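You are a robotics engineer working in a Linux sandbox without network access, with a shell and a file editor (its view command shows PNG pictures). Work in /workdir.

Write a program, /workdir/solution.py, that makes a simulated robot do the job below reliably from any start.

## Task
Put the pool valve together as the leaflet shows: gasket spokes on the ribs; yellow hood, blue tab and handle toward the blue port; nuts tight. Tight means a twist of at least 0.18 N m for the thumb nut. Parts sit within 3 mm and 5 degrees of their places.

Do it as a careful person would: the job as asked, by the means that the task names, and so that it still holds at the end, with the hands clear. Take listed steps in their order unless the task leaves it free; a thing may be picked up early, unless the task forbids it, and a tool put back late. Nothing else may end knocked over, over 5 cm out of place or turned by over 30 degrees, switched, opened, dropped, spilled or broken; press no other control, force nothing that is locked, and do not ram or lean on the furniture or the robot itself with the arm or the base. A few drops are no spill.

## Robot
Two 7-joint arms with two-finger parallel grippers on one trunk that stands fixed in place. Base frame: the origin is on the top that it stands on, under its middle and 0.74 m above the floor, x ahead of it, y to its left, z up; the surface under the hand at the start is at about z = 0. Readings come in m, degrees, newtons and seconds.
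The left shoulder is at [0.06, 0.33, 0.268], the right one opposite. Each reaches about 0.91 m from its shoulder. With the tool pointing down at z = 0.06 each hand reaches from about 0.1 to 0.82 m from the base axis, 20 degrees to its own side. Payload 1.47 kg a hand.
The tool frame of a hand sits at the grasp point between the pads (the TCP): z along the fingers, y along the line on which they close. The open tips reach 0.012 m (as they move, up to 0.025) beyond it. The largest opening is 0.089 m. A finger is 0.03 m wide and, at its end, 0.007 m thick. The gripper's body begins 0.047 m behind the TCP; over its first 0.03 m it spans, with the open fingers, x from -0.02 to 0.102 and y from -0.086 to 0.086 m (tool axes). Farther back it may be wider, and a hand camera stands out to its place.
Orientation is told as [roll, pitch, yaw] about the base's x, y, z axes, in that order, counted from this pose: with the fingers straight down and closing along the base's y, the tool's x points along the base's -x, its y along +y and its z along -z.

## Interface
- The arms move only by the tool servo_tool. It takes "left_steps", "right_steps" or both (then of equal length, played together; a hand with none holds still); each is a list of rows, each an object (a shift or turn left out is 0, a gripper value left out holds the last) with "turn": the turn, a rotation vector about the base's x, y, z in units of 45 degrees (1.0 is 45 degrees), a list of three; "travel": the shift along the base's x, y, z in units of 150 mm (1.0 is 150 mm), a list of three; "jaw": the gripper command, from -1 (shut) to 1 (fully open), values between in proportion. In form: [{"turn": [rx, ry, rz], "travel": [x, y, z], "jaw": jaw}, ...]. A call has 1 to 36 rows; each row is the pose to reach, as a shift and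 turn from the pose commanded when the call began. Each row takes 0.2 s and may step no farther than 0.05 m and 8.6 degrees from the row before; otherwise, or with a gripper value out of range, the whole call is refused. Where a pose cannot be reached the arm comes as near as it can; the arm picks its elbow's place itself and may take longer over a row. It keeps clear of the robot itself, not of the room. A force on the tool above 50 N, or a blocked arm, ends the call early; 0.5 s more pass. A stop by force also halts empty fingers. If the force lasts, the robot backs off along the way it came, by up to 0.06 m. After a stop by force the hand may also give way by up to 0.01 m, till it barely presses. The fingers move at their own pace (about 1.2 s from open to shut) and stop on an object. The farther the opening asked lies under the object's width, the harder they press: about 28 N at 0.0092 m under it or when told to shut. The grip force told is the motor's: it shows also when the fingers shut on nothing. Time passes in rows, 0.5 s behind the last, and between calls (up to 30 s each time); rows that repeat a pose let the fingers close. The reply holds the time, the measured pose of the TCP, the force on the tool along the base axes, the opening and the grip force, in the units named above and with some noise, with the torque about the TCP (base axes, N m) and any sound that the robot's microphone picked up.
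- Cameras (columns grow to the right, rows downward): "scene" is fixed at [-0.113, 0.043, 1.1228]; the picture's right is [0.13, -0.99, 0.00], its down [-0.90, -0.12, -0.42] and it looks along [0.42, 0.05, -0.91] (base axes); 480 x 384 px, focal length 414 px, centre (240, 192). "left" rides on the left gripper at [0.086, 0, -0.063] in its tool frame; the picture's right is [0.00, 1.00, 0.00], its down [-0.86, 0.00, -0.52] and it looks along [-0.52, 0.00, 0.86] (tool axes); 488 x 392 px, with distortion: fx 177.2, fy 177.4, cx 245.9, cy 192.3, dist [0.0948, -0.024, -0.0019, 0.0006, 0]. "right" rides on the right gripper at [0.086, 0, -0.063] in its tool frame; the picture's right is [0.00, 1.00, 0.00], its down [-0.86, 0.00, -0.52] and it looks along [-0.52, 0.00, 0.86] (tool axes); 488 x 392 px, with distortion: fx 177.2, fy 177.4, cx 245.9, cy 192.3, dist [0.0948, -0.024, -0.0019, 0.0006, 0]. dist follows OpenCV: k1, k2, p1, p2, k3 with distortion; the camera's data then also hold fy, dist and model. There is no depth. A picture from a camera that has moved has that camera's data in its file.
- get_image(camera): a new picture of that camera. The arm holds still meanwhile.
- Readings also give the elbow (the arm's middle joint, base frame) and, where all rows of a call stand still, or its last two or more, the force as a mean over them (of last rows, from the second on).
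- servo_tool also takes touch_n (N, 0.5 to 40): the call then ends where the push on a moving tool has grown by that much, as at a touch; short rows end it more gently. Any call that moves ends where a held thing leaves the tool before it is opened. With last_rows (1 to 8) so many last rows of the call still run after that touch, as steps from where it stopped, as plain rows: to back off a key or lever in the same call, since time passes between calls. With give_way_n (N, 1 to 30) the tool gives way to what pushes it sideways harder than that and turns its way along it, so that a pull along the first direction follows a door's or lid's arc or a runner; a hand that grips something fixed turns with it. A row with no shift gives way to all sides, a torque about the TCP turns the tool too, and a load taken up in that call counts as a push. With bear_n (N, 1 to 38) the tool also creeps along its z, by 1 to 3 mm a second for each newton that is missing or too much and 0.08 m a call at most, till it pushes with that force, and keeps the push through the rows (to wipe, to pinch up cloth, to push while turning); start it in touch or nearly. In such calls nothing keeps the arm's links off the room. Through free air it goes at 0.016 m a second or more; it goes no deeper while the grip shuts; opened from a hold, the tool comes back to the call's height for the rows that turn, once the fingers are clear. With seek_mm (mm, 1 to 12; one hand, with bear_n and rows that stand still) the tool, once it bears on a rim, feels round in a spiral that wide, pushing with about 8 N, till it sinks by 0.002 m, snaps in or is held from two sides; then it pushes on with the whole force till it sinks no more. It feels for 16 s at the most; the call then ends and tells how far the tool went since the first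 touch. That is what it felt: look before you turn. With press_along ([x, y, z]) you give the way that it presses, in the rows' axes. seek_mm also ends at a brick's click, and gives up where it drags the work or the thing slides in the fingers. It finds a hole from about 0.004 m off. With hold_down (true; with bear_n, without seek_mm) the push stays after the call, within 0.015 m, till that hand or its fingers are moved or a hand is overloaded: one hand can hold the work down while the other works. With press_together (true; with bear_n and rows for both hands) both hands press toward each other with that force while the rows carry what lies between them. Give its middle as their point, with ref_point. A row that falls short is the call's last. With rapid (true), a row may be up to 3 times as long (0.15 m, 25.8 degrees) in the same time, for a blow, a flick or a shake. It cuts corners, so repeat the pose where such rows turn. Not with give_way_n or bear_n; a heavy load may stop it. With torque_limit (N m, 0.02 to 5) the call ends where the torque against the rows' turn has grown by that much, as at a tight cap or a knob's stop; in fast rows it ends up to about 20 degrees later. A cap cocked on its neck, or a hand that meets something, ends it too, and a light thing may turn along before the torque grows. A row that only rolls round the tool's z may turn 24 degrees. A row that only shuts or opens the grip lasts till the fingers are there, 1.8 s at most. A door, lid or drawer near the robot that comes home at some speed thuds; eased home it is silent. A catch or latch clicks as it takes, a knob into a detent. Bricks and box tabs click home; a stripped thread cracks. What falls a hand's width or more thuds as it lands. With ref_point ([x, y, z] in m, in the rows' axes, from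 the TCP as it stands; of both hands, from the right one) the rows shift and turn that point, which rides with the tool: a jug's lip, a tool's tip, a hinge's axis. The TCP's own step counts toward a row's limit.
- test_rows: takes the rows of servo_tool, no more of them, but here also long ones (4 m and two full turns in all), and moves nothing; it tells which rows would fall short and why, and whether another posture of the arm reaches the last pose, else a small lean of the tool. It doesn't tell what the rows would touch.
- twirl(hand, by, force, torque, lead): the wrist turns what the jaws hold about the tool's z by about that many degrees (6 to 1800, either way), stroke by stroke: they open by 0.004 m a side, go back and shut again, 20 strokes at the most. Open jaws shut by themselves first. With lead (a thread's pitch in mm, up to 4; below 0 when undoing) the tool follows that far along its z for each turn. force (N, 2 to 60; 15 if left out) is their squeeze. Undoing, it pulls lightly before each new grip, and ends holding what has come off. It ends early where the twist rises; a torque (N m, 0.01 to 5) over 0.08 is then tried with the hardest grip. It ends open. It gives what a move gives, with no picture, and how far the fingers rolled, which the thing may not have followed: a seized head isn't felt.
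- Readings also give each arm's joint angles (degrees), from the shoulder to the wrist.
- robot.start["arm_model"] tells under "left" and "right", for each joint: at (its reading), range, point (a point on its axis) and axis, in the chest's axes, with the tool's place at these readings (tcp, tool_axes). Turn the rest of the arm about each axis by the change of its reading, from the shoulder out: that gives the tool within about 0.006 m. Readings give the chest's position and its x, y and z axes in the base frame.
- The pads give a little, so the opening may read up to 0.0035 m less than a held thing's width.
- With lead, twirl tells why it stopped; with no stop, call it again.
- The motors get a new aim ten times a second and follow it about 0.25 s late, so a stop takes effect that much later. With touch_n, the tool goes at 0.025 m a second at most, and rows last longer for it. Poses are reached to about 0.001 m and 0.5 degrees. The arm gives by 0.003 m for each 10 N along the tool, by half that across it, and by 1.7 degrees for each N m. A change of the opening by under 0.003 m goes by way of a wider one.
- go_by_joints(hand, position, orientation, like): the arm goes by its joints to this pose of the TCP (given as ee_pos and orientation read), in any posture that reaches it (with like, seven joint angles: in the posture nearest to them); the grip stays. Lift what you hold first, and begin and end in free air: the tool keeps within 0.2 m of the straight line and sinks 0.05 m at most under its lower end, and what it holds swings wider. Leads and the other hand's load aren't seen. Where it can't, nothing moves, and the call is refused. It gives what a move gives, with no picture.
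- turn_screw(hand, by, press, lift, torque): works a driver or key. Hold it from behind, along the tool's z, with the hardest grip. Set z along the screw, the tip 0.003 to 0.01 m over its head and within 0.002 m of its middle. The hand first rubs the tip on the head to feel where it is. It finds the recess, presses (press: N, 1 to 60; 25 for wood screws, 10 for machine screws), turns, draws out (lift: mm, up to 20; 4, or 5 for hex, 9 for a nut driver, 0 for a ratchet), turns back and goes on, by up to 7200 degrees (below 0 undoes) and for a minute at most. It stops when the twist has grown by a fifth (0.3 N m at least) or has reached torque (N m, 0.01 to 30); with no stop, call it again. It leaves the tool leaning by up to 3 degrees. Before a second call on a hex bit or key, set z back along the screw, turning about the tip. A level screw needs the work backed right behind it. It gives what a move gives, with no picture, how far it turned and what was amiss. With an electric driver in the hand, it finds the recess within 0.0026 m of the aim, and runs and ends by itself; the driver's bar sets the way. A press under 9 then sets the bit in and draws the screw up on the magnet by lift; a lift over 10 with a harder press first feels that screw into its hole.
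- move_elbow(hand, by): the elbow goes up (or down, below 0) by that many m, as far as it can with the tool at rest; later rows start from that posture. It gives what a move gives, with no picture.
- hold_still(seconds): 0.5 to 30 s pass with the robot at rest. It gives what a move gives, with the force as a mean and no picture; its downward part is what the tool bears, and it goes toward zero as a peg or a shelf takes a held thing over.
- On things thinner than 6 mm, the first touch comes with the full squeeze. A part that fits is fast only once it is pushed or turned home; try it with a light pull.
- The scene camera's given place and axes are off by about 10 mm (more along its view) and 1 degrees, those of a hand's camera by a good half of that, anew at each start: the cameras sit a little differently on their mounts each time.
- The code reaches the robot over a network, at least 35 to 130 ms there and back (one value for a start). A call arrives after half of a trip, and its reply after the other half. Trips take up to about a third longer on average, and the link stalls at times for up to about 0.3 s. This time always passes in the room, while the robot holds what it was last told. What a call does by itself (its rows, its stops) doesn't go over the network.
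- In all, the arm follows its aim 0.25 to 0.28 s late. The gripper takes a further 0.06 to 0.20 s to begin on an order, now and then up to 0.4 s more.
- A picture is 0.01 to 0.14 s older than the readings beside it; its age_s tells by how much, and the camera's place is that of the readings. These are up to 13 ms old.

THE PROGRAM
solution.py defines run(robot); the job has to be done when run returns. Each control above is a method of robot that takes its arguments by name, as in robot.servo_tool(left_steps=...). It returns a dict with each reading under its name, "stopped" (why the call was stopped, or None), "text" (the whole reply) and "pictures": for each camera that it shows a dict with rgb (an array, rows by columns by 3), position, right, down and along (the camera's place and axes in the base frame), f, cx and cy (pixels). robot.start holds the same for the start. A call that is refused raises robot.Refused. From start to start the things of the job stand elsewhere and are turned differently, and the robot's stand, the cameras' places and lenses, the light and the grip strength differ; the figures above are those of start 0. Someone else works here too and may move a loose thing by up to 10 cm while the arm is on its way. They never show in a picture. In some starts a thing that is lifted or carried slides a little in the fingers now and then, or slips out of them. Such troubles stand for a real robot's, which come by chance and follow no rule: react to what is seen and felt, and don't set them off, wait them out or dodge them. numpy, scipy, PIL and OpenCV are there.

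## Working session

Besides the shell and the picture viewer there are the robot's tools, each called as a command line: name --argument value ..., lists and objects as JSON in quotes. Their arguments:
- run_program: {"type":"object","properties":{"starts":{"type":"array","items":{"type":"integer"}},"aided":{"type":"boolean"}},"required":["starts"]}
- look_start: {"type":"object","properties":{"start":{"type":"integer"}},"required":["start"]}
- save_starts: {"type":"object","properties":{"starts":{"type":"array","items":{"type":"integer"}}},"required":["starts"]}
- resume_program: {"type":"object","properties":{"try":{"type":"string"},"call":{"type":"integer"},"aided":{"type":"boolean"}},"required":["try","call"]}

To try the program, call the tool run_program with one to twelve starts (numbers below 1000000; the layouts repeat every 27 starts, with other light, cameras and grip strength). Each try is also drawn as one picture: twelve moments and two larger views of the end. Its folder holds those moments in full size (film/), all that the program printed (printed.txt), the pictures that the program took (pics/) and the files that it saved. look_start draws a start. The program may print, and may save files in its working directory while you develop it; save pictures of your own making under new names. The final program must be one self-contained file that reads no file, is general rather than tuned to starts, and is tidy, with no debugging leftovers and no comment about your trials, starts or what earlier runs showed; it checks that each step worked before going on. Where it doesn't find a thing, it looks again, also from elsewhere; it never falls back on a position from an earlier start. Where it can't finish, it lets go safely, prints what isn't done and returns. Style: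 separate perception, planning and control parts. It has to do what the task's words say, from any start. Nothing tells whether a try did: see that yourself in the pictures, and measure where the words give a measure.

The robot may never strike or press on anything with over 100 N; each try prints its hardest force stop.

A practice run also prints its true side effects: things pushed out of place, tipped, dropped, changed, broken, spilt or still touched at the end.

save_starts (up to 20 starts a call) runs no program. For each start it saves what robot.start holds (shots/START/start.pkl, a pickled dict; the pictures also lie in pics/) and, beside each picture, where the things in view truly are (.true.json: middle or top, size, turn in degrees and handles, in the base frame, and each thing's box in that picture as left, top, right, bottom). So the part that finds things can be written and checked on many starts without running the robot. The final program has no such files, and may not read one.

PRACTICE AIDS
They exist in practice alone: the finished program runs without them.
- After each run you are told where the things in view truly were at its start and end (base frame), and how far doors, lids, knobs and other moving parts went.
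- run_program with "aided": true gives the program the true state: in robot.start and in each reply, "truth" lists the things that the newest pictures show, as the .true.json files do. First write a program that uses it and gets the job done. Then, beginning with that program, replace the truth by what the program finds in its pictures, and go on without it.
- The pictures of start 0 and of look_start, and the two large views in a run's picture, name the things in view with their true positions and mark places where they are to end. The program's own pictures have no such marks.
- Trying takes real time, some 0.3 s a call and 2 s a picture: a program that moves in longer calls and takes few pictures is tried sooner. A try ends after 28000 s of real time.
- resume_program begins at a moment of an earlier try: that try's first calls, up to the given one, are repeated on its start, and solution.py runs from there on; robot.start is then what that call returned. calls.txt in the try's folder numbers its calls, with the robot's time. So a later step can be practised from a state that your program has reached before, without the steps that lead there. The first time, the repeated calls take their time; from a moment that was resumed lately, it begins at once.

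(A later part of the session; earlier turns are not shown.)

```bash
cd /workdir && cat src/i_workplace.py && cat src/b_models.py
```

```text
# ======================================================================================
# Control: both arms, and looking about
# ======================================================================================


class Unfinished(Exception):
    """The job cannot go on."""


class Workplace:
    """Moves the arms among the things, and keeps the scene up to date."""

    def __init__(self, robot):
        self.robot = robot
        self.arms = [Arm(robot, side) for side in ("left", "right")]
        self.scene = Scene([arm.linkage.shoulder for arm in self.arms])

    def other(self, arm):
        return self.arms[arm is self.arms[0]]

    def station(self, arm, heading, radius=0.4, height=0.3):
        """A pose on a circle round the arm's base, looking back toward it; the upper arm stands nearly upright."""
        heading *= arm.outward
        return facing((*(arm.linkage.shoulder[:2] + polar(radius, heading)), height), heading + 180, 5)

    def parking(self, arm):
        """A pose so high that the other arm can work underneath."""
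        return self.station(arm, 10, 0.34, 0.56)

    def obstacles(self, arm, *without):
        """What an arm has to keep clear of, apart from the other arm's moving links."""
        own, other = (upright(*each.linkage.shoulder[:2]) for each in (arm, self.other(arm)))
        return self.scene.solids(*without) + self.scene.walls + [(OWN_COLUMN, own), (OTHER_COLUMN, other)]

    def planner(self, arm, *without):
        """A planner for one arm, with the other one parked."""
        other = self.other(arm)
        parked = self.parking(other)
        cloud = arm_cloud(other.linkage, other.linkage.solve([parked])[0][0], parked, FULL_GAP)
        return Planner(arm.linkage, self.obstacles(arm, *without) + [cloud], self.scene.table, arm.shortfalls)

    def routes(self, thing, seat):
        return Routes({arm: self.planner(arm, thing) for arm in self.arms}, thing, seat)

    def travel(self, arm, goal, alone=True):
        """Swings a hand to a pose in free air; if it is to work alone, the other arm parks first."""
        other = self.other(arm)
        if alone:
            self.park(other)
        obstacles = self.obstacles(arm, arm.held) + [arm_cloud(other.linkage, other.joints, other.tool, other.gap)]
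        load = arm.grip.tool.inv(arm.held.kind.shape.corners) if arm.held else np.zeros((0, 3))
        gap = arm.gap if arm.held else max(arm.gap, (arm.jaw + 1) / 2 * FULL_GAP)
        way = way_between(arm.linkage, arm.tool, goal, gap, load, obstacles)
        if way is None or goal.tilt < 110 or hand_clearances([goal], gap, obstacles)[0] < 0:
            arm.shortfalls.append(goal)
            raise Setback(f"the {arm.side} arm has no clear way")
        if arm.linkage.winding(arm.joints, arm.tool) > (2 if arm.held else 1):
            height = 0.3 if arm.held else 0.25
            if arm.move(raised(way[0], height)) and arm.go_by_joints(raised(way[-2], height)):
                way = way[-2:]
        arm.move(*way, speed=0.24)
        note("travel", arm.side, goal, np.round(arm.tool.apart(goal), 4), arm.joints.round(), arm.linkage.solve([goal])[0][0].round(), arm.stopped)
        shift, turn = arm.tool.apart(goal)
        if shift > 0.008 or turn > 4:
            arm.shortfalls.append(goal)
            raise Setback(f"the {arm.side} arm did not get to its pose")

    def park(self, arm):
        if arm.tool.apart(self.parking(arm))[0] > 0.03:
            self.travel(arm, self.parking(arm), alone=False)

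    def look_from(self, arm, poses):
        """A list with the view from the easiest of some poses; empty if the arm gets to none."""
        pose = self.planner(arm).best_look(poses)
        if pose is None:
            return []
        arm.aim_fingers(FULL_GAP)
        try:
            self.travel(arm, pose)
        except Setback:
            return []
        return [arm.look()]

    def sweep(self):
        """Views of the whole table; each hand goes outward only as far as it has seen the table reach."""
        views = []
        for arm in sorted(self.arms, key=lambda arm: arm.outward * arm.tool.p[1]):
            own = [View(self.robot.start["pictures"][arm.side], arm.camera, arm.tool, arm.gap)]
            for heading in (-30, 5, 40):
                station = self.station(arm, heading)
                if heading < 0 or self.scene.table.inside(station(CAMERA.p)) > 0.12:
                    with suppress(Setback):
                        self.travel(arm, station, alone=False)
                    own.append(arm.look())
                    arm.camera.find_mount(own)
                    arm.camera.learn_tint(own)
                    self.scene.table = Table(views + own, self.scene.solids())
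            views += own
            with suppress(Setback):
                self.park(arm)
        self.scene.fence_in()
        return views

    def circle(self, arm, centre):
        """Near views of a place from four sides."""
        out = centre - arm.linkage.shoulder
        heading, views = np.degrees(np.arctan2(out[1], out[0])) + 180, []
        for turn, pitch in ((135, 0), (45, -15), (-45, 10), (-135, 25))[::int(arm.outward)]:
            views += self.look_from(arm, [aimed_at(centre, 0.19, heading + turn * share, tip)
                                          for share in (1, 1.15) for tip in (pitch, 15, 30)])
        return views

    def look_over(self, place, distance):
        """Views of a place from two sides, by the nearer arm if it can get there."""
        for arm in sorted(self.arms, key=lambda arm: np.linalg.norm(place - arm.linkage.shoulder)):
            out = place - arm.linkage.shoulder
            heading, views = np.degrees(np.arctan2(out[1], out[0])) + 180, []
            for side in (-1, 1):
                views += self.look_from(arm, [aimed_at(place, distance, heading + side * turn, pitch)
                                              for pitch in (10, -10, 25) for turn in (60, 30, 100)])
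            if views:
                return views
        return []

    def find(self, name, near=()):
        """Looks for a missing thing round the places `near`, then round the valve, all over the table and on the valve."""
        scene, kind, best = self.scene, KINDS[name], (FAINT, None)
        low, high = scene.table.span
        spread = [np.array([x, y, 0.0]) for x in (0.45, 0.2) for y in np.linspace(low + 0.2, high - 0.2, 5)]
        known = [*near, *(body.pose.p for body in scene.all("body"))]
        spread.sort(key=lambda place: np.linalg.norm(place - known[0]) if known else 0)
        for place in known + spread + [body.middle for body in scene.all("body")]:
            views = self.look_over(np.array([*place[:2], 0.06 * scene.over_valve(place)]), 0.26)
            rating, pose = max(scene.sightings(views, kind, place), key=by_score, default=(0, None))
            note("find", name, place, rating, pose)
            if rating > 0.7 * FAINT:
                thing = Thing(kind, pose)
                closer = self.look_over(thing.middle, 0.16 + kind.shape.radius / 2) if rating < kind.sure else []
                if closer:
                    rating = scene.track(thing, *closer) * scene.trust(kind, thing.pose)
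                best = max(best, (rating, thing), key=by_score)
            if best[0] > 0.8 * kind.sure:
                break
        if best[1] is None:
            raise Unfinished(f"the {name} is nowhere to be seen")
        scene.things.append(best[1])

    def survey(self):
        """Finds the valve body, sets the cameras right by it, and finds the parts."""
        scene, views = self.scene, self.sweep()
        scene.take_stock(views, ("leaflet", "body"))
        for name in scene.missing(("leaflet", "body")):
            self.find(name)
        scene.refit_leaflet(views)
        for _ in range(3):
            centre = scene.one("body").pose((0, 0, 0.07))
            close = [view for arm in self.arms[::-1] for view in self.circle(arm, centre)]
            support = scene.calibrate(close)
            note("calibrated", support, scene.one("body").pose)
            if support > 0.28:
                break
        views += close
        scene.refit_leaflet(views)
        scene.table = Table(views, scene.solids())
        scene.take_stock(views)

    def close_in(self, arm, thing, grip):
        """Looks at a thing from beside and from over its grip; False if it turns out to lie otherwise than supposed."""
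        over = drawn_back(thing.pose @ grip.tool, HOVER)
        j7 = arm.linkage.solve([over])[0][0, 6]
        views = self.look_from(arm, [over @ upright(0, 0, -0.01, -turn * np.sign(j7 + 1e-6))
                                     for turn in (80, 55, -80, -55) if abs(abs(j7) - turn) < 165])
        if hand_clearances([over], FULL_GAP, self.obstacles(arm))[0] > 0.004:
            arm.aim_fingers(FULL_GAP)
        else:
            arm.set_fingers(grip.opening)
        self.travel(arm, over)
        if self.scene.track(thing, *views, arm.look()) < FAINT:
            thing.astray = True
            raise Setback(f"the {thing.kind.name} is not where it was seen")
        shift, turn = over.apart(drawn_back(thing.pose @ grip.tool, HOVER))
        return shift < 0.015 and turn < 10 and np.isfinite(self.planner(arm, thing).pick_costs(thing, [grip])[0])

    def regard(self, arm, *helpers, way=-Z):
        """Corrects by a look how the held thing sits in the fingers; gives the share of its edges that were found."""
        views = [looker.look() for looker in (arm, *helpers)]
        support = self.scene.refit_held(arm.held, arm.grip.point, views, way)
        arm.grip.tool = arm.held.pose.inv @ arm.tool
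        return support

    def judge(self, views, thing, seat, *limits):
        """Whether the views show a part on its seat; if not, notes where it seems to be."""
        rating, pose = self.scene.finder(views, thing).sight(thing.kind, thing.pose, stiffness((2, 2, 3, 2, 2, 5)), THOROUGH)
        note("INSPECT", thing.kind.name, rating, pose, np.multiply(seat.miss(pose), (1e3, 1)), len(views))
        good = rating > FAINT and seat.fits(pose, *limits)
        if not good and len(views) > 1:
            thing.pose = thing.kind.canonical(pose)
        return good

    def inspect(self, arm, thing, seat):
        """Whether a part sits on its seat; where the first look leaves doubt, a second one decides."""
        arm.set_fingers(FULL_GAP)
        views = [arm.look()]
        if self.judge(views, thing, seat, 0.003, 2.5):
            return True
        views += self.look_from(arm, [facing((*seat.pose.p[:2], 0.2), arm.tool.yaw + 180 + turn)
                                      for turn in (90, -90, 60, -60, 130, -130)])
        return self.judge(views, thing, seat)

# ======================================================================================
# Models: the gripper and the things on the table (solids in mm)
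# ======================================================================================

FULL_GAP = 0.0889
CAMERA = Pose((0.0862, 0, -0.063), np.array([(0, 1, 0), (-0.8552, 0, -0.5183), (-0.5183, 0, 0.8552)]).T)
DOWN = np.diag([-1.0, 1.0, -1.0])


def tip_reach(gap):
    """How far the finger tips stand beyond the TCP at this opening."""
    return np.sqrt(0.055 ** 2 - (gap / 2 - 0.009) ** 2) - 0.0299


def polar(radius, degrees):
    return radius * np.cos(np.radians(degrees)), radius * np.sin(np.radians(degrees))


def link(a, b, radius, half_width):
    return Solid([(x, *np.add(end, polar(radius, turn))) for x in (-half_width, half_width)
                  for end in (a, b) for turn in range(0, 360, 45)], "black")


def slab(outline, half_width, colour):
    """An outline in x and z, spread evenly to both sides in y."""
    return Solid([(x, y, z) for x, z in outline for y in (-half_width, half_width)], colour)


@lru_cache(maxsize=None)
def fingers(gap):
    inner, tip, solids = gap / 2 / MM, tip_reach(gap) / MM - 0.8, []
    for s in (-1, 1):
        joint, elbow = (s * (inner + 11), tip - 46), (s * (inner + 26), tip - 61)
        solids += [block((-14.8, 14.8), (s * inner, s * (inner + 7.5)), (tip - 39, tip), "black"),
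                   block((-9, 9), (s * (inner + 5), s * (inner + 12.5)), (tip - 46, tip - 9), "black"),
                   link(joint, (s * 20, -76), 7.5, 15), link(joint, elbow, 7, 7), link(elbow, (s * 35, -91), 7, 7)]
    return Shape(*solids, block((-20, 20), (-50, 50), (-80, -47), "white"))


STUDS = [np.array([*polar(75, turn), 0]) for turn in (45, 225, 135, 315)]
BODY = Shape(
    barrel(83.6, (0, 5.5), "beige"), barrel(65, (1, 84), "beige"), barrel(87.7, (74.7, 85), "beige"),
    barrel(57.9, (50, 120), None), barrel((57.9, 60.8), (80.9, 85), None), barrel(50.1, (8, 50), None),
    *[block((-55, 55), (-4.45, 4.45), (7, 50), "beige", turn) for turn in (0, 60, 120)],
    barrel(13.3, (7, 50), "beige"), barrel(5.8, (12, 50), None),
    *[barrel(2.7, (85, 105.6), "steel", at) for at in STUDS],
    *[barrel(radius, span, colour, (0, 0, 42), axis) for axis, ring in ((X, "blue"), (Y, "black"), (-X, "black"))
      for radius, span, colour in ((27.5, (87.5, 105.5), ring), (15.5, (87.5, 105.5), None))])
GASKET = Shape(barrel(56.4, (0, 8), "black"), barrel(50, (0, 8), None),
               *[block((-54, 54), (-3.55, 3.55), (0, 8), "black", turn) for turn in (0, 60, 120)],
               barrel(13.1, (0, 8), "black"), barrel(6, (0, 8), None))
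ROTOR = Shape(
    barrel(55, (-2, 8), "grey"), barrel(17.8, (8, 18.3), "grey"), barrel(8.9, (18.3, 67), "grey"),
    barrel(4.5, (-16, -2), "grey"), slab([(s * x, z) for s in (-1, 1) for x, z in ((7.6, 67), (7.6, 87.2), (4.8, 90))], 3.8, "grey"),
    barrel(3.8, (-3.8, 3.8), None, (0, 0, 79.5), Y),
    Solid([(*polar(r, turn), z) for turn in (-32, 0, 32)
           for r, z in ((18.6, 8), (18.6, 18.3), (54.8, 8), (48.3, 18.3))], "yellow"))
WASHER = Shape(barrel(17, (0, 6), "white"), barrel(10.1, (0, 6), None))
SPRING = Shape(barrel(15, (0, 24), "steel"), barrel(11.7, (0, 24), None))
COVER = Shape(barrel(87.7, (0, 8), "black"), barrel(26, (8, 40.5), "black"), barrel(9.5, (0, 41), None),
              *[barrel(3.3, (0, 8.3), None, at) for at in STUDS], prism([(80, -13), (80, 13), (104, 0)], (2, 10), "blue"))
NUT = Shape(barrel(7.5, (0, 6), "brass"), barrel(12.6, (6, 17), "brass"), barrel(3.3, (0, 16), None),
            barrel((3.3, 4.2), (16, 17), None))
HANDLE = Shape(
    slab([(-19.7, 0), (-19.7, 23.6), (9, 23.6), (9, 0)], 12.2, "red"),
    slab([(9, 0), (9, 23.6), (71.8, 21.4), (71.8, 3.4)], 12.2, "red"),
    slab([(71.8, 3.4), (71.8, 21.4), (112.3, 26.1), (112.3, 13.8)], 12.2, "red"),
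    slab([(51.6, 5), (74.4, 5), (63.3, -33.9), (70.1, -33.9)], 3.5, "red"),
    block((-8.3, 8.3), (-4.6, 4.6), (0, 23.6), None), barrel(3.8, (-12.2, 12.2), None, (0, 0, 12.3), Y))
PIN = Shape(barrel(8, (-15.6, 0), "steel"), barrel(3, (0, 28.6), "steel"), barrel((3, 1.5), (28.6, 31.2), "steel"))
LEAFLET = Shape(Solid([(x, y, z) for x in (-210, 210) for y, z in ((-96, 0), (45, 265), (50, 265), (96, 0))], "grey"))
ARM_BASE = Shape(barrel(69, (0, 16), "white"), barrel(55, (16, 200), "white"), barrel(64, (200, 320), "white"))
OWN_COLUMN = Shape(barrel(80, (60, 320), "white"))
OTHER_COLUMN = Shape(barrel(100, (120, 560), "white"))
WALL = Shape(block((-1000, 1000), (15, 300), (0, 380), "white"), block((-1000, 1000), (100, 300), (380, 900), "white"))
RESTS_TOP = 0.033
POLE = Shape(block((-130, 55), (-45, 45), (0, 130), "black"), block((-130, 10), (-30, 30), (130, 900), "black"))


def resting(shape, R):
    """The pose in which a shape with this attitude touches z = 0 and has its middle over the origin."""
    x, y, _ = R @ shape.middle
    return Pose((-x, -y, -(shape.corners @ R[2]).min()), R)


class Kind:
    """A sort of thing: its shape, its symmetry about z in degrees (0: round) and how it may rest.

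    `rests` lists attitudes, each with the height of its support; `mark` is a second colour
    that tells which way the thing points.
    """

    def __init__(self, name, shape, colour, period, yaw_step, rests=((np.eye(3), 0),), mark=None, sure=0.6):
        self.name, self.shape, self.colour, self.period, self.mark = name, shape, colour, period, mark
        self.yaw_step, self.sure, self.resting_poses = yaw_step, sure, []
        self.supports = {support * MM for _, support in rests}
        for attitude, support in rests:
            for yaw in np.arange(0, max(period, 1) if abs(attitude[2, 2]) > 0.999 else 360, yaw_step):
                self.resting_poses.append(resting(shape, rotation(Z, yaw) @ attitude).shifted(support * MM * Z))

    def canonical(self, pose):
        """The same placement, no lower than the table; z is up where both ends are alike, x level where a round thing lies."""
        pose = pose.shifted(Z * max(0.0, -pose(self.shape.corners)[:, 2].min()))
        if self.name in ("gasket", "washer", "spring") and pose.tilt > 90:
            pose = pose @ Pose(2 * self.shape.middle[2] * Z, rotation(X, 180))
        if not self.period:
            axis = pose.R[:, 2]
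            x = unit(np.cross(Z if abs(axis[2]) < 0.9 else Y, axis))
            pose = Pose(pose.p, np.c_[x, np.cross(axis, x), axis])
        return pose


FLAT, ON_SIDE = np.eye(3), rotation(X, 90)
KINDS = {kind.name: kind for kind in (
    Kind("body", BODY, "beige", 360, 15, mark="blue", sure=0.4),
    Kind("leaflet", LEAFLET, "grey", 360, 8, sure=0.5),
    Kind("gasket", GASKET, "black", 60, 10, ((FLAT, 0), (FLAT, 12)), sure=0.5),
    Kind("rotor", ROTOR, "grey", 360, 30, [(FLAT, 6)] + [
        (rotation((*polar(1, way), 0), lean), 0) for lean, step in ((17, 45), (120, 90)) for way in range(0, 360, step)],
        mark="yellow"),
    Kind("washer", WASHER, "white", 0, 45),
    Kind("spring", SPRING, "steel", 0, 30, ((FLAT, 0), (ON_SIDE, 0)), sure=0.7),
    Kind("cover", COVER, "black", 360, 15, mark="blue", sure=0.5),
    Kind("nut", NUT, "brass", 0, 24, [(rotation(X, lean), 0) for lean in (0, 180, 90, 50)]),
    Kind("handle", HANDLE, "red", 360, 15, ((ON_SIDE, 0), (ON_SIDE.T, 0), (FLAT, 0), (rotation(Y, -22), 0))),
    Kind("pin", PIN, "steel", 0, 20, ((ON_SIDE, 10), (ON_SIDE, 0)), sure=0.5))}
```

```bash
cd /workdir && cat src/j_job.py
```

```text
# ======================================================================================
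# Control: the job
# ======================================================================================

NUT_TWISTS = (0.31, 0.23)
ROUND_NUT, ON_NUT = 0.033, 0.0215
HEADROOM = 0.025
VALVE_TOP = 0.155
MOST_TURNS = 30
LEAST_EDGES = {"nut": 0.36, "handle": 0.36, "pin": 0.36}


class Fitter:
    """Takes the parts one by one and fits them to the valve.

    It is `shaken` after a setback, and the valve is `jolted` after an insertion that did not succeed.
    """

    def __init__(self, robot):
        self.robot, self.place = robot, Workplace(robot)
        self.scene, self.arms, self.seats = self.place.scene, self.place.arms, []
        self.shaken = self.jolted = self.squared = False

    def grasp(self, arm, thing, grip):
        """Brings the fingers in from over a grip, and shuts them."""
        goal, thing.views = thing.pose @ grip.tool, []
        if arm.tool.apart(drawn_back(goal, HOVER))[0] > 0.025:
            raise Setback(f"the {thing.kind.name} is not in front of the fingers")
        arm.aim_fingers(grip.opening)
        arm.move(drawn_back(goal, HOVER - 0.01), speed=0.01)
        if arm.move(drawn_back(goal, 0.012), touch_n=4):
            arm.settle(drawn_back(goal, 0.012))
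            arm.move(goal, touch_n=4)
        note("  at grip", (arm.tool.p - goal.p) * 1e3, arm.stopped)
        if arm.tool.apart(goal)[0] > grip.spare or not arm.clasp(thing, grip):
            thing.misses.append(goal)
            arm.set_fingers(max(grip.opening, arm.gap + 0.004))
            arm.move(drawn_back(arm.tool, HOVER), speed=0.08)
            raise Setback(f"the fingers missed the {thing.kind.name}")

    def parts_for(self, seat):
        name = seat.kind.name
        if not self.scene.loose(name):
            self.place.find(name)
        return sorted(self.scene.loose(name), key=lambda thing: np.linalg.norm(thing.middle - seat.pose.p))

    def fetch(self, parts, seat):
        """Takes up the first of the parts for a seat that a hand can get at, or first what lies on top of it."""
        for part in parts:
            thing = (self.scene.riders(part) + [part])[0]
            routes = self.place.routes(thing, seat if thing is part else None)
            pick = routes.best_pick({arm: np.linalg.norm(thing.middle - arm.tool.p) / 2 for arm in self.arms})
            if pick:
                break
        else:
            thing.astray = True
            raise Setback(f"there is no way to take the {thing.kind.name} as it seems to lie")
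        arm, grip = pick
        ready = self.place.close_in(arm, thing, grip)
        if thing is part and seat.fits(part.pose):
            self.confirm(arm, part, seat)
        elif ready:
            self.grasp(arm, thing, grip)

    def lift(self, arm, seat):
        """Takes the held thing clear of what it lay on, or back out of its seat."""
        thing = arm.held
        if seat and seat.engages(thing.pose):
            out = ((seat.goals[0].p + seat.back - thing.pose.p) @ seat.way) * seat.way
            arm.move(arm.tool.shifted(out), touch_n=15)
        elif thing.corners[:, 2].min() < RESTS_TOP:
            aside = out_from_under(thing.corners, self.scene.one("body").pose)
            if aside.any():
                arm.move(arm.tool.shifted(aside + 0.004 * Z), speed=0.04)
        clear = (VALVE_TOP if self.scene.over_valve(thing.middle) else RESTS_TOP) + HEADROOM
        rise = clear - thing.corners[:, 2].min()
        if rise > 0.005:
            arm.move(arm.tool.shifted(Z * min(0.01, rise / 2)), arm.tool.shifted(rise * Z), speed=0.08)

    def withdraw(self, arm, height):
        arm.move(arm.tool.shifted(Z * max(0.03, height - arm.tool.p[2])), speed=0.1)

    def hand_over(self, giver, leg):
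        thing, taker = giver.held, self.place.other(giver)
        self.place.travel(giver, leg.goal @ giver.grip.tool)
        self.place.regard(giver)
        taker.aim_fingers(FULL_GAP)
        self.place.travel(taker, drawn_back(thing.pose @ leg.taken.tool, HOVER), alone=False)
        self.place.regard(giver, taker)
        self.grasp(taker, thing, leg.taken)
        giver.let_go()
        giver.move(drawn_back(giver.tool, HOVER), speed=0.1)

    def set_down(self, arm, goal):
        self.place.travel(arm, goal.shifted((RESTS_TOP + HEADROOM) * Z) @ arm.grip.tool)
        self.place.regard(arm)
        arm.move(goal @ arm.grip.tool, touch_n=4)
        thing = arm.held
        arm.let_go()
        thing.pose, thing.doubts = thing.kind.canonical(thing.pose), min(thing.doubts, 1)
        self.withdraw(arm, 0.12)

    def line_up(self, arm, seat, goal):
        """Brings the held part to the start of its way in."""
        start = goal.shifted(seat.back)
        self.place.travel(arm, start.shifted(HEADROOM * Z) @ arm.grip.tool)
        if self.place.regard(arm, way=seat.way) < LEAST_EDGES.get(seat.kind.name, 0.27) and arm.held.returns < 2:
            arm.held.doubts, arm.held.returns = 2, arm.held.returns + 1
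            raise Setback(f"the {seat.kind.name} is not held as planned")
        arm.move(start @ arm.grip.tool, speed=0.05)
        arm.settle(start @ arm.grip.tool, seat.way)

    def insert(self, arm, seat, goal):
        """Pushes the held part home; where it catches, looks whether it slid, and the next time also feels for the way.

        The cover is not moved sideways for that, as it would drag the rotor round.
        """
        along = seat.way.tolist()

        def left():
            note("  insert", (arm.held.pose.p - goal.p) * 1e3, turn_between(goal.R, arm.held.pose.R), arm.force, arm.stopped)
            return (goal.p - arm.held.pose.p) @ seat.way

        def look():
            self.place.regard(arm, way=seat.way)

        def seek():
            arm.play([arm.tool], bear_n=8, seek_mm=4, press_along=along)

        def twist():
            widest = 90 * MM / seat.kind.shape.radius * 2
            turns = widest * np.sin(np.linspace(0, 2 * np.pi, 25))
            arm.play([arm.tool.turned(rotation(seat.way, turn), arm.held.pose.p) for turn in turns], bear_n=5, press_along=along)

        def start_over(higher):
            start = goal.shifted(seat.back + higher * MM * Z) @ arm.grip.tool
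            arm.move(arm.tool.shifted(((start.p - arm.tool.p) @ seat.way) * seat.way), start, speed=0.03)
            arm.settle(start, seat.way)

        feels = {"cover": [twist], "rotor": [seek, twist, seek], "handle": [seek, twist, seek]}.get(seat.kind.name, [seek])
        remedies = [look] + (feels if arm.held.doubts else [])
        if seat.kind.name == "pin":
            remedies = [partial(start_over, higher) for higher in (-2.5, 2.5, -5)]
        for remedy in [None] + remedies:
            if remedy:
                remedy()
            if left() >= 2.5 * MM:
                arm.move(arm.tool.shifted(seat.way * (left() + 0.002)), speed=left() / 4, touch_n=6 if remedy and seat.kind.name != "pin" else 3)
            if left() < 2.5 * MM:
                return
        arm.held.doubts += 2 if seat.kind.name == "pin" else 1
        raise Setback(f"the {seat.kind.name} did not go in")

    def push_home(self, arm, seat):
        """Pushes the pin up to its head with the side of the shut fingers."""
        pad, level = 0.0148, np.sign(arm.tool.R[:, 0] @ seat.way) * seat.way
        flush = Pose(seat.pose((0, 0, PIN.corners[:, 2].min() - pad)) + (tip_reach(0) - 0.005) * Z, np.c_[level, np.cross(-Z, level), -Z])
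        arm.set_fingers(0.032)
        arm.move(arm.tool.shifted(-0.025 * seat.way), speed=0.05)
        arm.move(flush.shifted(-0.012 * seat.way), speed=0.05)
        arm.set_fingers(0.0)
        arm.move(flush.shifted(0.003 * seat.way), touch_n=4)
        note("  pushed", (arm.tool.p - flush.p) * 1e3, arm.force, arm.gap, arm.stopped)
        arm.move(arm.tool.shifted(-0.008 * seat.way), speed=0.05)

    def straddle(self, arm, thing, tool, gap):
        """Lowers the parted fingers round a thing on the valve."""
        arm.aim_fingers(gap)
        self.place.travel(arm, tool.shifted(0.04 * Z))
        if not arm.move(tool, touch_n=4):
            thing.astray = not thing.placed
            raise Setback(f"the fingers met something beside the {thing.kind.name}")
        arm.settle(tool)

    def square_up(self, rotor):
        """Finds the flat of the rotor's stem by pinching it, and undoes any turn that the parts slid over it have given it."""
        self.jolted, self.squared, grips = False, True, on_stem_flat()
        cost, arm, grip = min(((cost + np.linalg.norm(rotor.middle - arm.tool.p), arm, grip) for arm in self.arms
                               for cost, grip in zip(self.place.planner(arm, rotor).pick_costs(rotor, grips), grips)), key=by_score)
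        if np.isinf(cost):
            return
        square = rotor.pose @ grip.tool
        self.straddle(arm, rotor, square, grip.opening)
        for turn in (0, 30, -30, 60, -60):
            if turn:
                arm.move(square.turned(rotation(Z, turn)))
            arm.set_fingers(0.0)
            note("  squared", arm.tool, arm.gap, arm.force, arm.torque)
            on_flat = arm.gap < grip.width + 2 * MM
            if on_flat and turn:
                arm.move(square, torque_limit=0.8)
                note("  turned back", arm.tool, arm.gap, arm.force, arm.torque, arm.stopped)
            arm.set_fingers(grip.opening)
            if on_flat:
                break
        self.withdraw(arm, 0.195)

    def wrench(self, arm, stroke, twist):
        """Turns a nut on slowly with the hardest grip; True if the twist at the wrist rose that high."""
        arm.roll(stroke, min(stroke.progress(arm.tool), stroke.span - SHORTEST_STROKE), ROUND_NUT)
        arm.set_fingers(0.0)
        note("  gripped", arm.tool, arm.gap, arm.torque, arm.force)
        turns = [arm.tool.turned(rotation(Z, -turn)) for turn in np.linspace(0, SHORTEST_STROKE, 20)]
        arm.play(turns, torque_limit=float(max(twist - arm.torque[2], 0.1)))
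        note("  wrench", twist, arm.tool, arm.gap, arm.torque, arm.force, arm.stopped)
        return "torque" in (arm.stopped or "")

    def tighten(self, nut, seat):
        """Runs a nut down its stud in long strokes with a light grip, and makes it tight; gives the arm that did it."""
        strokes = {arm: self.place.planner(arm, nut).best_stroke(seat, ROUND_NUT) for arm in self.arms}
        arm = min(self.arms, key=lambda arm: strokes[arm].cost + np.linalg.norm(nut.middle - arm.tool.p))
        stroke = strokes[arm]
        note("  strokes", arm.side, stroke.cost, stroke.start, stroke.span)
        if np.isinf(stroke.cost):
            raise Unfinished("no hand can turn a nut on its stud")
        self.straddle(arm, nut, stroke.at(stroke.span / 2), 0.04)
        stroke = arm.trimmed(stroke)
        note("  trimmed", stroke.start, stroke.span)
        for turned in range(0, 4500, stroke.span):
            arm.roll(stroke, 0, ROUND_NUT)
            free = arm.roll(stroke, stroke.span, ON_NUT, torque_limit=0.1)
            note("  stroke", arm.tool, stroke.progress(arm.tool), arm.gap, arm.force, arm.joints.round())
            if arm.gap < ON_NUT + MM:
                nut.astray = True
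                raise Setback("there is no nut on the stud")
            if (not free or turned > 2600) and any(self.wrench(arm, stroke, twist) for twist in NUT_TWISTS):
                nut.pose = seat.pose
                arm.set_fingers(0.04)
                self.withdraw(arm, 0.17)
                return arm
        nut.doubts = 2
        raise Setback("a nut did not become tight")

    def confirm(self, arm, part, seat):
        """Finishes a part that lies on its seat, and checks it there."""
        if seat.kind.name == "nut":
            arm = self.tighten(part, seat)
        if not self.place.inspect(arm, part, seat):
            raise Setback(f"the {seat.kind.name} does not sit right")
        seat.part, part.placed, self.jolted = part, True, False
        for each in self.arms:
            each.shortfalls.clear()

    def carry_on(self, arm, seat):
        """Takes the held thing one leg further."""
        thing = arm.held
        own_seat = seat if thing.kind is seat.kind else None
        self.lift(arm, own_seat)
        leg = self.place.routes(thing, own_seat).next_leg(arm, arm.grip)
        if leg is None:
            raise Unfinished(f"the {thing.kind.name} cannot be brought to its place")
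        if leg.taken:
            self.hand_over(arm, leg)
        elif not leg.seat:
            self.set_down(arm, leg.goal)
        else:
            self.line_up(arm, seat, leg.goal)
            self.jolted = True
            self.insert(arm, seat, leg.goal)
            if seat.kind.name == "spring":
                arm.settle(leg.goal.shifted(MM * Z) @ arm.grip.tool)
            arm.let_go()
            if seat.kind.name == "pin":
                self.push_home(arm, seat)
            self.withdraw(arm, 0.17 if seat.kind.name == "nut" else 0.195)
            thing.pose, thing.doubts = Pose(seat.pose.p, leg.goal.R), 0
            self.confirm(arm, thing, seat)

    def recover(self):
        """After a setback: frees the empty hands, and looks for what has gone astray."""
        for arm in self.arms:
            if not arm.held and arm.tool.p[2] < 0.18:
                arm.set_fingers(min(arm.gap + 0.01, FULL_GAP))
                self.withdraw(arm, 0.2)
        for thing in [thing for thing in self.scene.things if thing.astray]:
            self.scene.forget(thing)
            self.place.find(thing.kind.name, [thing.middle])
        self.shaken = False

    def review(self, seat):
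        """Checks that a failed insertion has left the part before it on its seat."""
        self.jolted = False
        views = self.place.look_over(seat.pose.p, 0.17)
        if views and not self.place.judge(views, seat.part, seat):
            seat.part.placed, seat.part = False, None

    def advance(self, seat):
        """Does the next thing toward filling a seat."""
        holder = next((arm for arm in self.arms if arm.held), None)
        before = self.seats[self.seats.index(seat) - 1]
        if self.shaken:
            self.recover()
        elif holder:
            self.carry_on(holder, seat)
        elif self.jolted and before.part and seat.kind.name in ("cover", "pin"):
            self.review(before)
        elif seat.kind.name == "handle" and (self.jolted or not self.squared):
            self.square_up(self.seats[1].part)
        else:
            parts = self.parts_for(seat)
            if seat.kind.name == "nut" and seat.bears(parts[0]):
                self.confirm(None, parts[0], seat)
            else:
                self.fetch(parts, seat)

    def unfilled(self):
        return [seat for seat in self.seats if not seat.part]

    def assemble(self):
        self.place.survey()
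        self.seats = seats_on(self.scene.one("body").pose)
        while self.unfilled():
            seat = self.unfilled()[0]
            seat.turns += 1
            if seat.turns > MOST_TURNS:
                raise Unfinished(f"too many setbacks with the {seat.kind.name}")
            try:
                self.advance(seat)
            except (Setback, self.robot.Refused) as setback:
                print(f"Setback: {setback}.")
                note("SETBACK", setback)
                self.shaken = True

    def leave(self):
        """Puts down what a hand still holds, and takes both hands clear."""
        for arm in self.arms:
            try:
                if arm.held:
                    self.lift(arm, None)
                    leg = self.place.routes(arm.held, None).next_leg(arm, arm.grip)
                    if leg:
                        self.set_down(arm, leg.goal)
                    else:
                        arm.move(arm.tool.shifted(-Z * arm.held.corners[:, 2].min()), touch_n=4)
                        arm.let_go()
                if arm.tool.p[2] < 0.28:
                    self.withdraw(arm, 0.3)
            except Exception as reason:
                print(f"The {arm.side} hand could not be taken clear: {reason}.")


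def run(robot):
    fitter = Fitter(robot)
    try:
        fitter.assemble()
        print("The valve is assembled.")
    except Exception as reason:
        note(traceback.format_exc())
        names = [seat.kind.name for seat in fitter.unfilled()] or ["any part"]
        print(f"Stopped: {reason}. Not fitted: {', '.join(names)}.")
    fitter.leave()
```

```bash
cd /workdir && cat src/g_plan.py
```

```text
# ======================================================================================
# Planning: how to hold each part, and where it goes
# ======================================================================================

HOVER = 0.07
THREAD_LENGTH, THREAD_PITCH = 0.0065, 0.001
SHORTEST_STROKE = 56
STANCES = {"rotor": [rotation(X, 16)], "handle": [ON_SIDE, ON_SIDE.T, rotation(Y, -22)], "pin": [ON_SIDE],
           "nut": [FLAT, ON_SIDE], "spring": [FLAT, ON_SIDE]}
AROUND = [(np.array([*polar(1, turn), 0]), np.array([*polar(1, turn + 90), 0])) for turn in range(0, 180, 10)]


class Grip:
    """A way to hold a thing: the tool's pose in the thing's frame, and the width between the pads.

    It still holds if the fingers come to a stop up to `spare` short of that pose. A grip that is
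    only planned asks for more `clearance` round the hand than one that has been taken.
    In a `makeshift` one the thing may turn, so it only serves to carry it to a better place.
    """

    def __init__(self, tool, point, width, opening, spare=0.0, cost=0.0, clearance=0.8 * MM, makeshift=False):
        self.tool, self.point, self.width, self.opening = tool, point, width, opening
        self.spare, self.cost, self.clearance, self.makeshift = spare, cost, clearance, makeshift


def pinches(point, closing, down, width, play, depth, leans=(0,), rise=15.0, cost=0.0):
    """Grips round a point (mm), with the camera on either side and the tool leaning about the closing line.

    The pads' lowest corner passes the point by `depth`; at the point their edge lies at most `rise` higher.
    """
    grips = []
    for y in (closing, -closing):
        for lean in leans:
            z = rotation(y, lean) @ down
            x, sine, cosine = np.cross(y, z), np.sin(np.radians(abs(lean))), np.cos(np.radians(lean))
            along = min(15.0, rise / max(sine, 1e-6))
            edge = np.add(point, (depth - along * sine) * down) + (15 - along) * np.sign(lean) * x
            place = edge * MM - tip_reach(width * MM) * z
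            grips.append(Grip(Pose(place, np.c_[x, y, z]), np.multiply(point, MM), width * MM, (width + play) * MM,
                              max(2.5, 0.7 * min(depth, 8)) * MM, cost + abs(lean) / 30))
    return grips


def round_pinches(height, width, play, depth, leans, rise=15.0, cost=0.0):
    return [grip for _, closing in AROUND
            for grip in pinches((0, 0, height), closing, -Z, width, play, depth, leans, rise, cost)]


def slanted_pinches(height, width):
    """Grips that serve a short cylinder both when it stands and when it lies."""
    return [grip for out, closing in AROUND[::9] for side in (-1, 1) for end in (-1, 1)
            for grip in pinches((0, 0, height), closing, unit(side * out + end * Z), width, 14, 0.5, cost=2.0)]


def lying_pinches(height, width, leans, endwise=False):
    """Grips across a short cylinder that lies, or on its two ends, for places too tight for a slanted hand."""
    return [grip for out, closing in AROUND[::9] for side in (-1, 1)
            for grip in pinches((0, 0, height), Z if endwise else closing, side * out, width, 12, 5, leans, cost=2.0)]


def on_stem_flat(leans=(0,)):
    return pinches((0, 0, 79), Y, -Z, 7.6, 24, 9, leans)


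def over_cheeks(down):
    """Grips on either end of the pin's head, which lean so that the pads pass over the cheeks of its cradle."""
    return [grip for end, depth, way in ((-16, 6.3, 1), (-4.4, 4.8, -1))
            for grip in pinches((0, 0, end), np.cross(Z, down), down, 16, 5, depth, (-18, 18)) if way * grip.tool.R[2, 2] > 0]


def makeshift_grips(thing):
    """Grips from above in every direction, for a small thing that lies where its proper grips have no room."""
    shape, middle, grips = thing.kind.shape, thing.middle / MM, []
    points = thing.pose(np.vstack([shape.inner, shape.corners])) / MM - middle
    depth = min(middle[2] - thing.corners[:, 2].min() / MM - 2, 7)
    for (out, closing), aside in product(AROUND, (0, -10, 10, -20, 20)):
        between = points[np.abs(points @ out - aside) < 15]
        if abs(aside) + 2 < shape.radius / MM and len(between) and np.ptp(between @ out) > 11:
            low, high = (between @ closing).min(), (between @ closing).max()
            grips += pinches(middle + aside * out + (low + high) / 2 * closing, closing, -Z, high - low, 7, depth,
                             (0,) if aside else (0, -20, 20), depth, (high - low + abs(aside)) / 20)
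    return [Grip(thing.pose.inv @ grip.tool, thing.pose.inv(grip.point), grip.width, 0.004 * np.ceil(grip.opening / 0.004),
                 grip.spare, grip.cost, makeshift=True) for grip in grips]


@lru_cache(maxsize=None)
def grips_for(name, on_rest):
    """The grips for a kind of thing; `on_rest` tells that it lies on a wooden rest."""
    few, many = (0, -15, 15), (0, -15, 15, -28, 28)
    most = (*many, -7, 7, -40, 40)
    if name == "gasket":
        return [grip for turn in range(0, 360, 60) for grip in pinches(
            (*polar(30, turn), 4), np.array([*polar(1, turn + 90), 0]), -Z, 7.1, 7.5, 2.7, few)]
    if name == "rotor":
        return on_stem_flat(many) + round_pinches(50, 17.8, 20, 14, (0, -20, 20, -40, 40), cost=1.0)
    if name == "washer":
        return round_pinches(3, 34, 12, 1.8, most, rise=1.8)
    if name == "spring":
        return round_pinches(12, 30, 16, 6, most, rise=5) + slanted_pinches(12, 30) + lying_pinches(12, 30, many)
    if name == "cover":
        return round_pinches(26, 52, 22, 13, many)
    if name == "nut":
        knob_down = [grip for _, closing in AROUND[::9] for grip in pinches((0, 0, 11.5), closing, Z, 25.2, 14, 4.3, (-45, 45), 4.3)]
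        return (round_pinches(11.5, 25.2, 16, 7, most, rise=5) + slanted_pinches(11.5, 25.2) + knob_down
                + lying_pinches(11.5, 25.2, many) + lying_pinches(8.5, 17, many, endwise=True))
    if name == "handle":
        return [grip for x, cost in ((-4, 0), (32, 0.6)) for grip in pinches((x, 0, 12), Y, -Z, 25.2, 17, 8, many, cost=cost)] + [
            grip for x, z, slope, width, cost in ((33, 12, 0, 22.8, 0), (95, 16.7, 10.5, 17, 0.6)) for side in (-Y, Y)
            for grip in pinches((x, 0, z), rotation(Y, -slope) @ Z, side, width, 18, 8, many, cost=cost)] + [
            grip for side in (-Y, Y) for grip in pinches((63.7, 0, -17.5), X, side, 19.7, 14, 7, cost=2.5)]
    return [grip for down in (X, Y, -X, -Y) for grip in over_cheeks(down) + (
        [] if on_rest else pinches((0, 0, -16), np.cross(Z, down), down, 16, 12, 4.5))]


class Seat:
    """Where a part belongs on the valve, and the way along which it gets there from `run` m before.

    The hand brings it to within `short` m of there, and something else does the rest.
    """

    def __init__(self, name, pose, run, way=-Z, short=0.0):
        self.kind, self.pose, self.way, self.back = KINDS[name], pose, way, -way * (run - short)
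        self.part, self.turns = None, 0
        self.goals = [pose.shifted(-way * short) @ upright(0, 0, 0, turn) for turn in range(0, 360, self.kind.period or 15)]

    def miss(self, pose):
        """By how many m and degrees a part at this pose is off the seat; a small part's play counts less."""
        local = self.pose.inv @ pose
        twist = abs(wrap(local.yaw, self.kind.period)) if self.kind.period else 0.0
        if self.kind.shape.small:
            return np.linalg.norm(local.p * (0.6, 0.6, 1.2)), 0.6 * local.tilt
        return np.linalg.norm(local.p), np.hypot(local.tilt, twist)

    def fits(self, pose, most_shift=0.004, most_turn=4.0):
        shift, turn = self.miss(pose)
        return shift < most_shift and turn < most_turn

    def engages(self, pose):
        """Whether a part at this pose is somewhere on its way in."""
        off = pose.p - self.goals[0].p
        return np.linalg.norm(np.cross(off, self.way)) < 0.008 and (self.back - off) @ self.way < 0

    def bears(self, nut):
        """Whether a nut stands on this stud; from above its two ends are hard to tell apart."""
        return np.linalg.norm((nut.middle - self.pose.p)[:2]) < 0.008 and abs(nut.pose.R[2, 2]) > 0.9 and nut.doubts < 2


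def seats_on(body):
    """The leaflet's steps in their order; x of the body points to its blue port."""
    def at(height, place=(0, 0)):
        return body @ Pose(np.array([place[0], place[1], height]) * MM)

    return [Seat("gasket", at(50), 0.044), Seat("rotor", at(60), 0.036), Seat("washer", at(78.3), 0.079, short=0.002),
            Seat("spring", at(84.3), 0.073), Seat("cover", at(85), 0.071),
            *[Seat("nut", at(93, stud), 0.02, short=THREAD_LENGTH) for stud in STUDS], Seat("handle", at(127), 0.03),
            Seat("pin", at(139.4, (0, -12.2)) @ Pose(R=rotation(X, -90)), 0.038, way=body.R @ Y)]


class Stroke:
    """A sweep of the hand round a stud: from a pose, clockwise by `span` degrees."""

    def __init__(self, cost, start, span):
        self.cost, self.start, self.span = cost, start, span

    def at(self, degrees):
        """The tool's pose so far along; it sinks with the thread."""
        return self.start.turned(rotation(Z, -degrees)).shifted(THREAD_PITCH * (self.span / 2 - degrees) / 360 * Z)

    def progress(self, tool):
        return wrap(self.start.yaw - tool.yaw - self.span / 2) + self.span / 2


class Planner:
    """Rates one arm's poses among the obstacles; a cost is infinite where something cannot be done.

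    `shortfalls` lists the poses that the arm has failed to reach.
    """

    def __init__(self, linkage, obstacles, table, shortfalls):
        self.linkage, self.obstacles, self.table, self.shortfalls = linkage, obstacles, table, shortfalls

    def risks(self, tools):
        """Per tool pose a cost for being near the other arm's base, or like a pose that was not reached; twice rules it out."""
        p, R = stack(tools)
        from_base = carried(tools, np.array([-0.15 * Z, CAMERA.p]))[..., :2] - self.linkage.shoulder[:2] * (1, -1)
        cost = 2 * ramp(np.linalg.norm(from_base, axis=2) + (0, 0.04), 0.24, 0.16).max(1)
        failures = sum((ramp(np.linalg.norm(p - pose.p, axis=1), 0.1, 0.03) * ramp((R * pose.R).sum((1, 2)), 1.5, 2.9)
                        for pose in self.shortfalls), np.zeros(len(p)))
        return np.where(failures < 1.8, cost + 3 * failures, np.inf)

    def costs(self, tools, gap, backs, least=0.8 * MM):
        """Per tool pose the cost of being there and of backing away from it by its vector."""
        tools, backs = np.array(tools), np.broadcast_to(backs, (len(tools), 3))
        line = [[tool.shifted(share * back) for tool, back in zip(tools, backs)] for share in (0, 0.2, 0.5, 1)]
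        free = np.min([hand_clearances(poses, gap, self.obstacles) for poses in line], axis=0)
        lean = np.array([180 - tool.tilt for tool in tools])
        costs = np.where((free > least) & (hand_heights(tools, gap) > 0.5 * MM) & (lean < 65),
                         ramp(free, least + 0.007, least) + lean / 40, np.inf)
        fine = np.flatnonzero(np.isfinite(costs))
        if len(fine):
            ends = [poses[i] for poses in (line[0], line[-1]) for i in fine]
            costs[fine] += (strains(self.linkage, ends, self.obstacles) + self.risks(ends)).reshape(2, -1).max(0)
        return costs

    def pick_costs(self, thing, grips):
        costs = np.array([grip.cost for grip in grips])
        for opening in {grip.opening for grip in grips}:
            group = [i for i, grip in enumerate(grips) if grip.opening == opening]
            tools = [thing.pose @ grips[i].tool for i in group]
            costs[group] += self.costs(tools, opening, [-HOVER * tool.R[:, 2] for tool in tools])
            points = carried(tools, hand_balls(round(opening, 3))[0])
            near_rest = ramp(self.table.from_rests(points), 0.012, 0.002) * (points[..., 2] < RESTS_TOP)
            costs[group] += near_rest.sum(1) / 8
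            p, R = stack(tools)
            for miss in thing.misses:
                alike = ramp(np.abs(R[:, :, 1] @ miss.R[:, 1]), 0.75, 1) * ramp(R[:, :, 2] @ miss.R[:, 2], 0.9, 1)
                costs[group] += 1.5 * alike * ramp(np.linalg.norm(p - miss.p, axis=1), 0.025, 0.005)
        return costs

    def best_placing(self, grip, goals, back):
        """The cost and the best of the goals for a thing that is held with this grip."""
        costs = self.costs([goal @ grip.tool for goal in goals], grip.opening, back, grip.clearance)
        return costs.min(), goals[costs.argmin()]

    def best_stroke(self, seat, gap):
        """A long and easy stroke round a nut's stud; near an arm's base only a leaning hand has one."""
        strokes, spans = [], np.arange(SHORTEST_STROKE, 320, 8)
        for lean in (0, -10, 10, -20, 20):
            tools = [facing(seat.pose((0, 0, (30 + abs(lean) / 10) * MM)), -turn, lean) for turn in range(0, 360, 8)]
            costs = self.costs(tools, gap, HOVER * Z) + 2 * self.risks(tools) + 2 * bool(lean)
            joints = self.linkage.solve(tools)[0]
            costs[(np.abs(joints[:, 6]) > 158) | (np.abs(joints - np.roll(joints, 1, 0)).max(1) > 25)] = np.inf
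            for first, tool in enumerate(tools):
                totals = (np.cumsum(np.roll(costs, -first))[spans // 8] * 8 + 1000) / spans
                strokes.append(Stroke(totals.min(), tool, int(spans[totals.argmin()])))
        return cheapest(strokes)

    def free_spots(self, kind, near, count=3):
        """Places on the bare table where a thing may be set down, roomy ones near a point first."""
        spots = table_grid(WORK_AREA, 0.03).reshape(-1, 3)
        reach = np.linalg.norm((spots - self.linkage.shoulder)[:, :2], axis=1)
        spots = spots[(reach > 0.25) & (reach < 0.55) & (self.table.inside(spots) > 0.12) & (spots[:, 0] > 0.15)]
        room = np.minimum(self.table.from_clutter(spots), clearances(spots[:, None] + 0.005 * Z, 0.0, self.obstacles, 0.2))
        room -= kind.shape.radius
        order = np.argsort(np.linalg.norm(spots - near, axis=1) + ramp(room, 0.06, 0.0))
        return spots[order][room[order] > 0.005][:count]

    def best_look(self, poses, gap=FULL_GAP):
        """The first of the poses that is easy to reach, else the easiest, else None."""
        costs = self.costs(poses, gap, 0.02 * Z, least=0.012) - [(180 - pose.tilt) / 40 for pose in poses]
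        return poses[(np.maximum(costs, 0.6) + 0.01 * np.arange(len(poses))).argmin()] if np.isfinite(costs.min()) else None


def grips_agree(first, second):
    """Whether two hands can hold a thing at once with these grips, and each can come and go."""
    if not 70 < angle_between(first.tool.R[:, 2], second.tool.R[:, 2]) < 130:
        return False
    for staying, moving in ((first, second), (second, first)):
        centres, radii = hand_balls(round(staying.width + 0.006, 3))
        line = [drawn_back(moving.tool, by) for by in (0, 0.015, 0.04)]
        if hand_clearances(line, moving.opening, [(Cloud(centres, radii), staying.tool)]).min() < 0.005:
            return False
    return True


def best_meeting(giver, taker, given, taken, thing):
    """The cost and the pose of a thing at which two hands, leaning evenly, can both hold it."""
    level = Rotation.align_vectors([-Z], [unit(given.R[:, 2] + taken.R[:, 2])])[0].as_matrix()
    across, apart = level @ (taken.R[:, 2] - given.R[:, 2]), giver.linkage.shoulder - taker.linkage.shoulder
    square_on = np.degrees(np.arctan2(apart[1], apart[0]) - np.arctan2(across[1], across[0]))
    poses = [Pose((x, y, z), rotation(Z, square_on + turn) @ level) for x in (0.3, 0.38, 0.46) for y in (-0.12, 0, 0.12)
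             for z in (0.13, 0.21) for turn in (0, -25, 25)]
    costs = np.array([np.linalg.norm(pose.p - thing.middle) + 4 * pose.p[2] for pose in poses])
    for planner, holds in ((giver, given), (taker, taken)):
        tools = [pose @ holds for pose in poses]
        costs += planner.costs(tools, 0.045, [-HOVER * tool.R[:, 2] for tool in tools], least=0.025)
    costs[clearances(carried(poses, thing.kind.shape.corners), 0.0, giver.obstacles) < 0.02] = np.inf
    return costs.min(), poses[costs.argmin()]


class Leg:
    """Where a held thing goes next: onto its seat, into the other hand with the grip `taken`, or onto the table."""

    def __init__(self, cost, goal=None, seat=None, taken=None):
        self.cost, self.goal, self.seat, self.taken = cost, goal, seat, taken


def cheapest(legs):
    return min(legs, key=lambda leg: leg.cost, default=Leg(np.inf))


class Routes:
    """The ways for a thing to go, best first: straight to its seat, through the other hand, or by the table.

    `planners` has a planner for each of the two hands. Without a seat the thing is only put aside,
    and one whose hold is in doubt goes by the table if it can.
    """

    def __init__(self, planners, thing, seat):
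        self.planners, self.thing, self.seat = planners, thing, seat
        self.grips = grips_for(thing.kind.name, 0.013 < thing.middle[2] < RESTS_TOP)
        onward = [self.to_seat, self.to_other_hand] if seat else []
        aside = [partial(self.to_table, stance) for stance in STANCES.get(thing.kind.name, [FLAT])]
        self.ways = aside + onward if thing.doubts > 1 else onward + aside

    def to_seat(self, hand, grip):
        return Leg(*self.planners[hand].best_placing(grip, self.seat.goals, self.seat.back), seat=self.seat)

    def to_other_hand(self, hand, grip):
        other = next(other for other in self.planners if other is not hand)
        offers = sorted(((taken.cost + self.to_seat(other, taken).cost, taken) for taken in self.grips
                         if grips_agree(grip, taken)), key=by_score)
        legs = []
        for onward, taken in offers[:3]:
            cost, meeting = best_meeting(self.planners[hand], self.planners[other], grip.tool, taken.tool, self.thing)
            legs.append(Leg(cost + onward, meeting, taken=taken))
        return cheapest(legs)

    def to_table(self, stance, hand, grip):
        kind, planner = self.thing.kind, self.planners[hand]
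        spins = [stance @ rotation(Z, spin) for spin in range(0, 360, 360 if kind.period else 90)]
        spin = min(spins, key=lambda R: (R @ grip.tool.R)[2, 2])
        rests = [resting(kind.shape, rotation(Z, yaw) @ spin) for yaw in range(0, 360, 30)]
        goals = [rest.shifted(spot) for spot in planner.free_spots(kind, self.thing.middle) for rest in rests]
        if not goals:
            return Leg(np.inf)
        drop = max(0.0, MM - hand_heights([goals[0] @ grip.tool], grip.opening)[0])
        cost, goal = planner.best_placing(grip, [goal.shifted(drop * Z) for goal in goals], HOVER * Z)
        return Leg(cost + drop / 0.005 if drop < 0.008 else np.inf, goal)

    def to_table_unturned(self, hand, grip):
        return self.to_table(self.thing.pose.R, hand, grip)

    def next_leg(self, hand, grip):
        """The best leg for a thing that is in hand, or None."""
        legs = (way(hand, grip) for way in ([] if grip.makeshift else self.ways) + [self.to_table_unturned])
        return next((leg for leg in legs if np.isfinite(leg.cost)), None)

    def best_pick(self, surcharges):
        """The hand and the grip with which the best way begins, or None."""
        pick = self.best_among(self.grips, self.ways, surcharges)
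        if pick is None and self.thing.kind.shape.small:
            return self.best_among(makeshift_grips(self.thing), [self.to_table_unturned], surcharges)
        return pick

    def best_among(self, grips, ways, surcharges):
        picks = sorted(((cost + surcharges[hand], hand, grip) for hand, planner in self.planners.items()
                        for cost, grip in zip(planner.pick_costs(self.thing, grips), grips) if np.isfinite(cost)), key=by_score)
        for way in ways:
            least, best = np.inf, None
            for cost, hand, grip in picks[:80]:
                if cost + 0.3 < least and (best is None or way != self.to_other_hand or cost < picks[0][0] + 0.7):
                    total = cost + way(hand, grip).cost
                    if total < least:
                        least, best = total, (hand, grip)
            if best:
                note("choose", self.thing.kind.name, self.thing.pose, getattr(way, "__name__", "table"), least, best[0].side, self.thing.pose @ best[1].tool)
                return best
        return None
```

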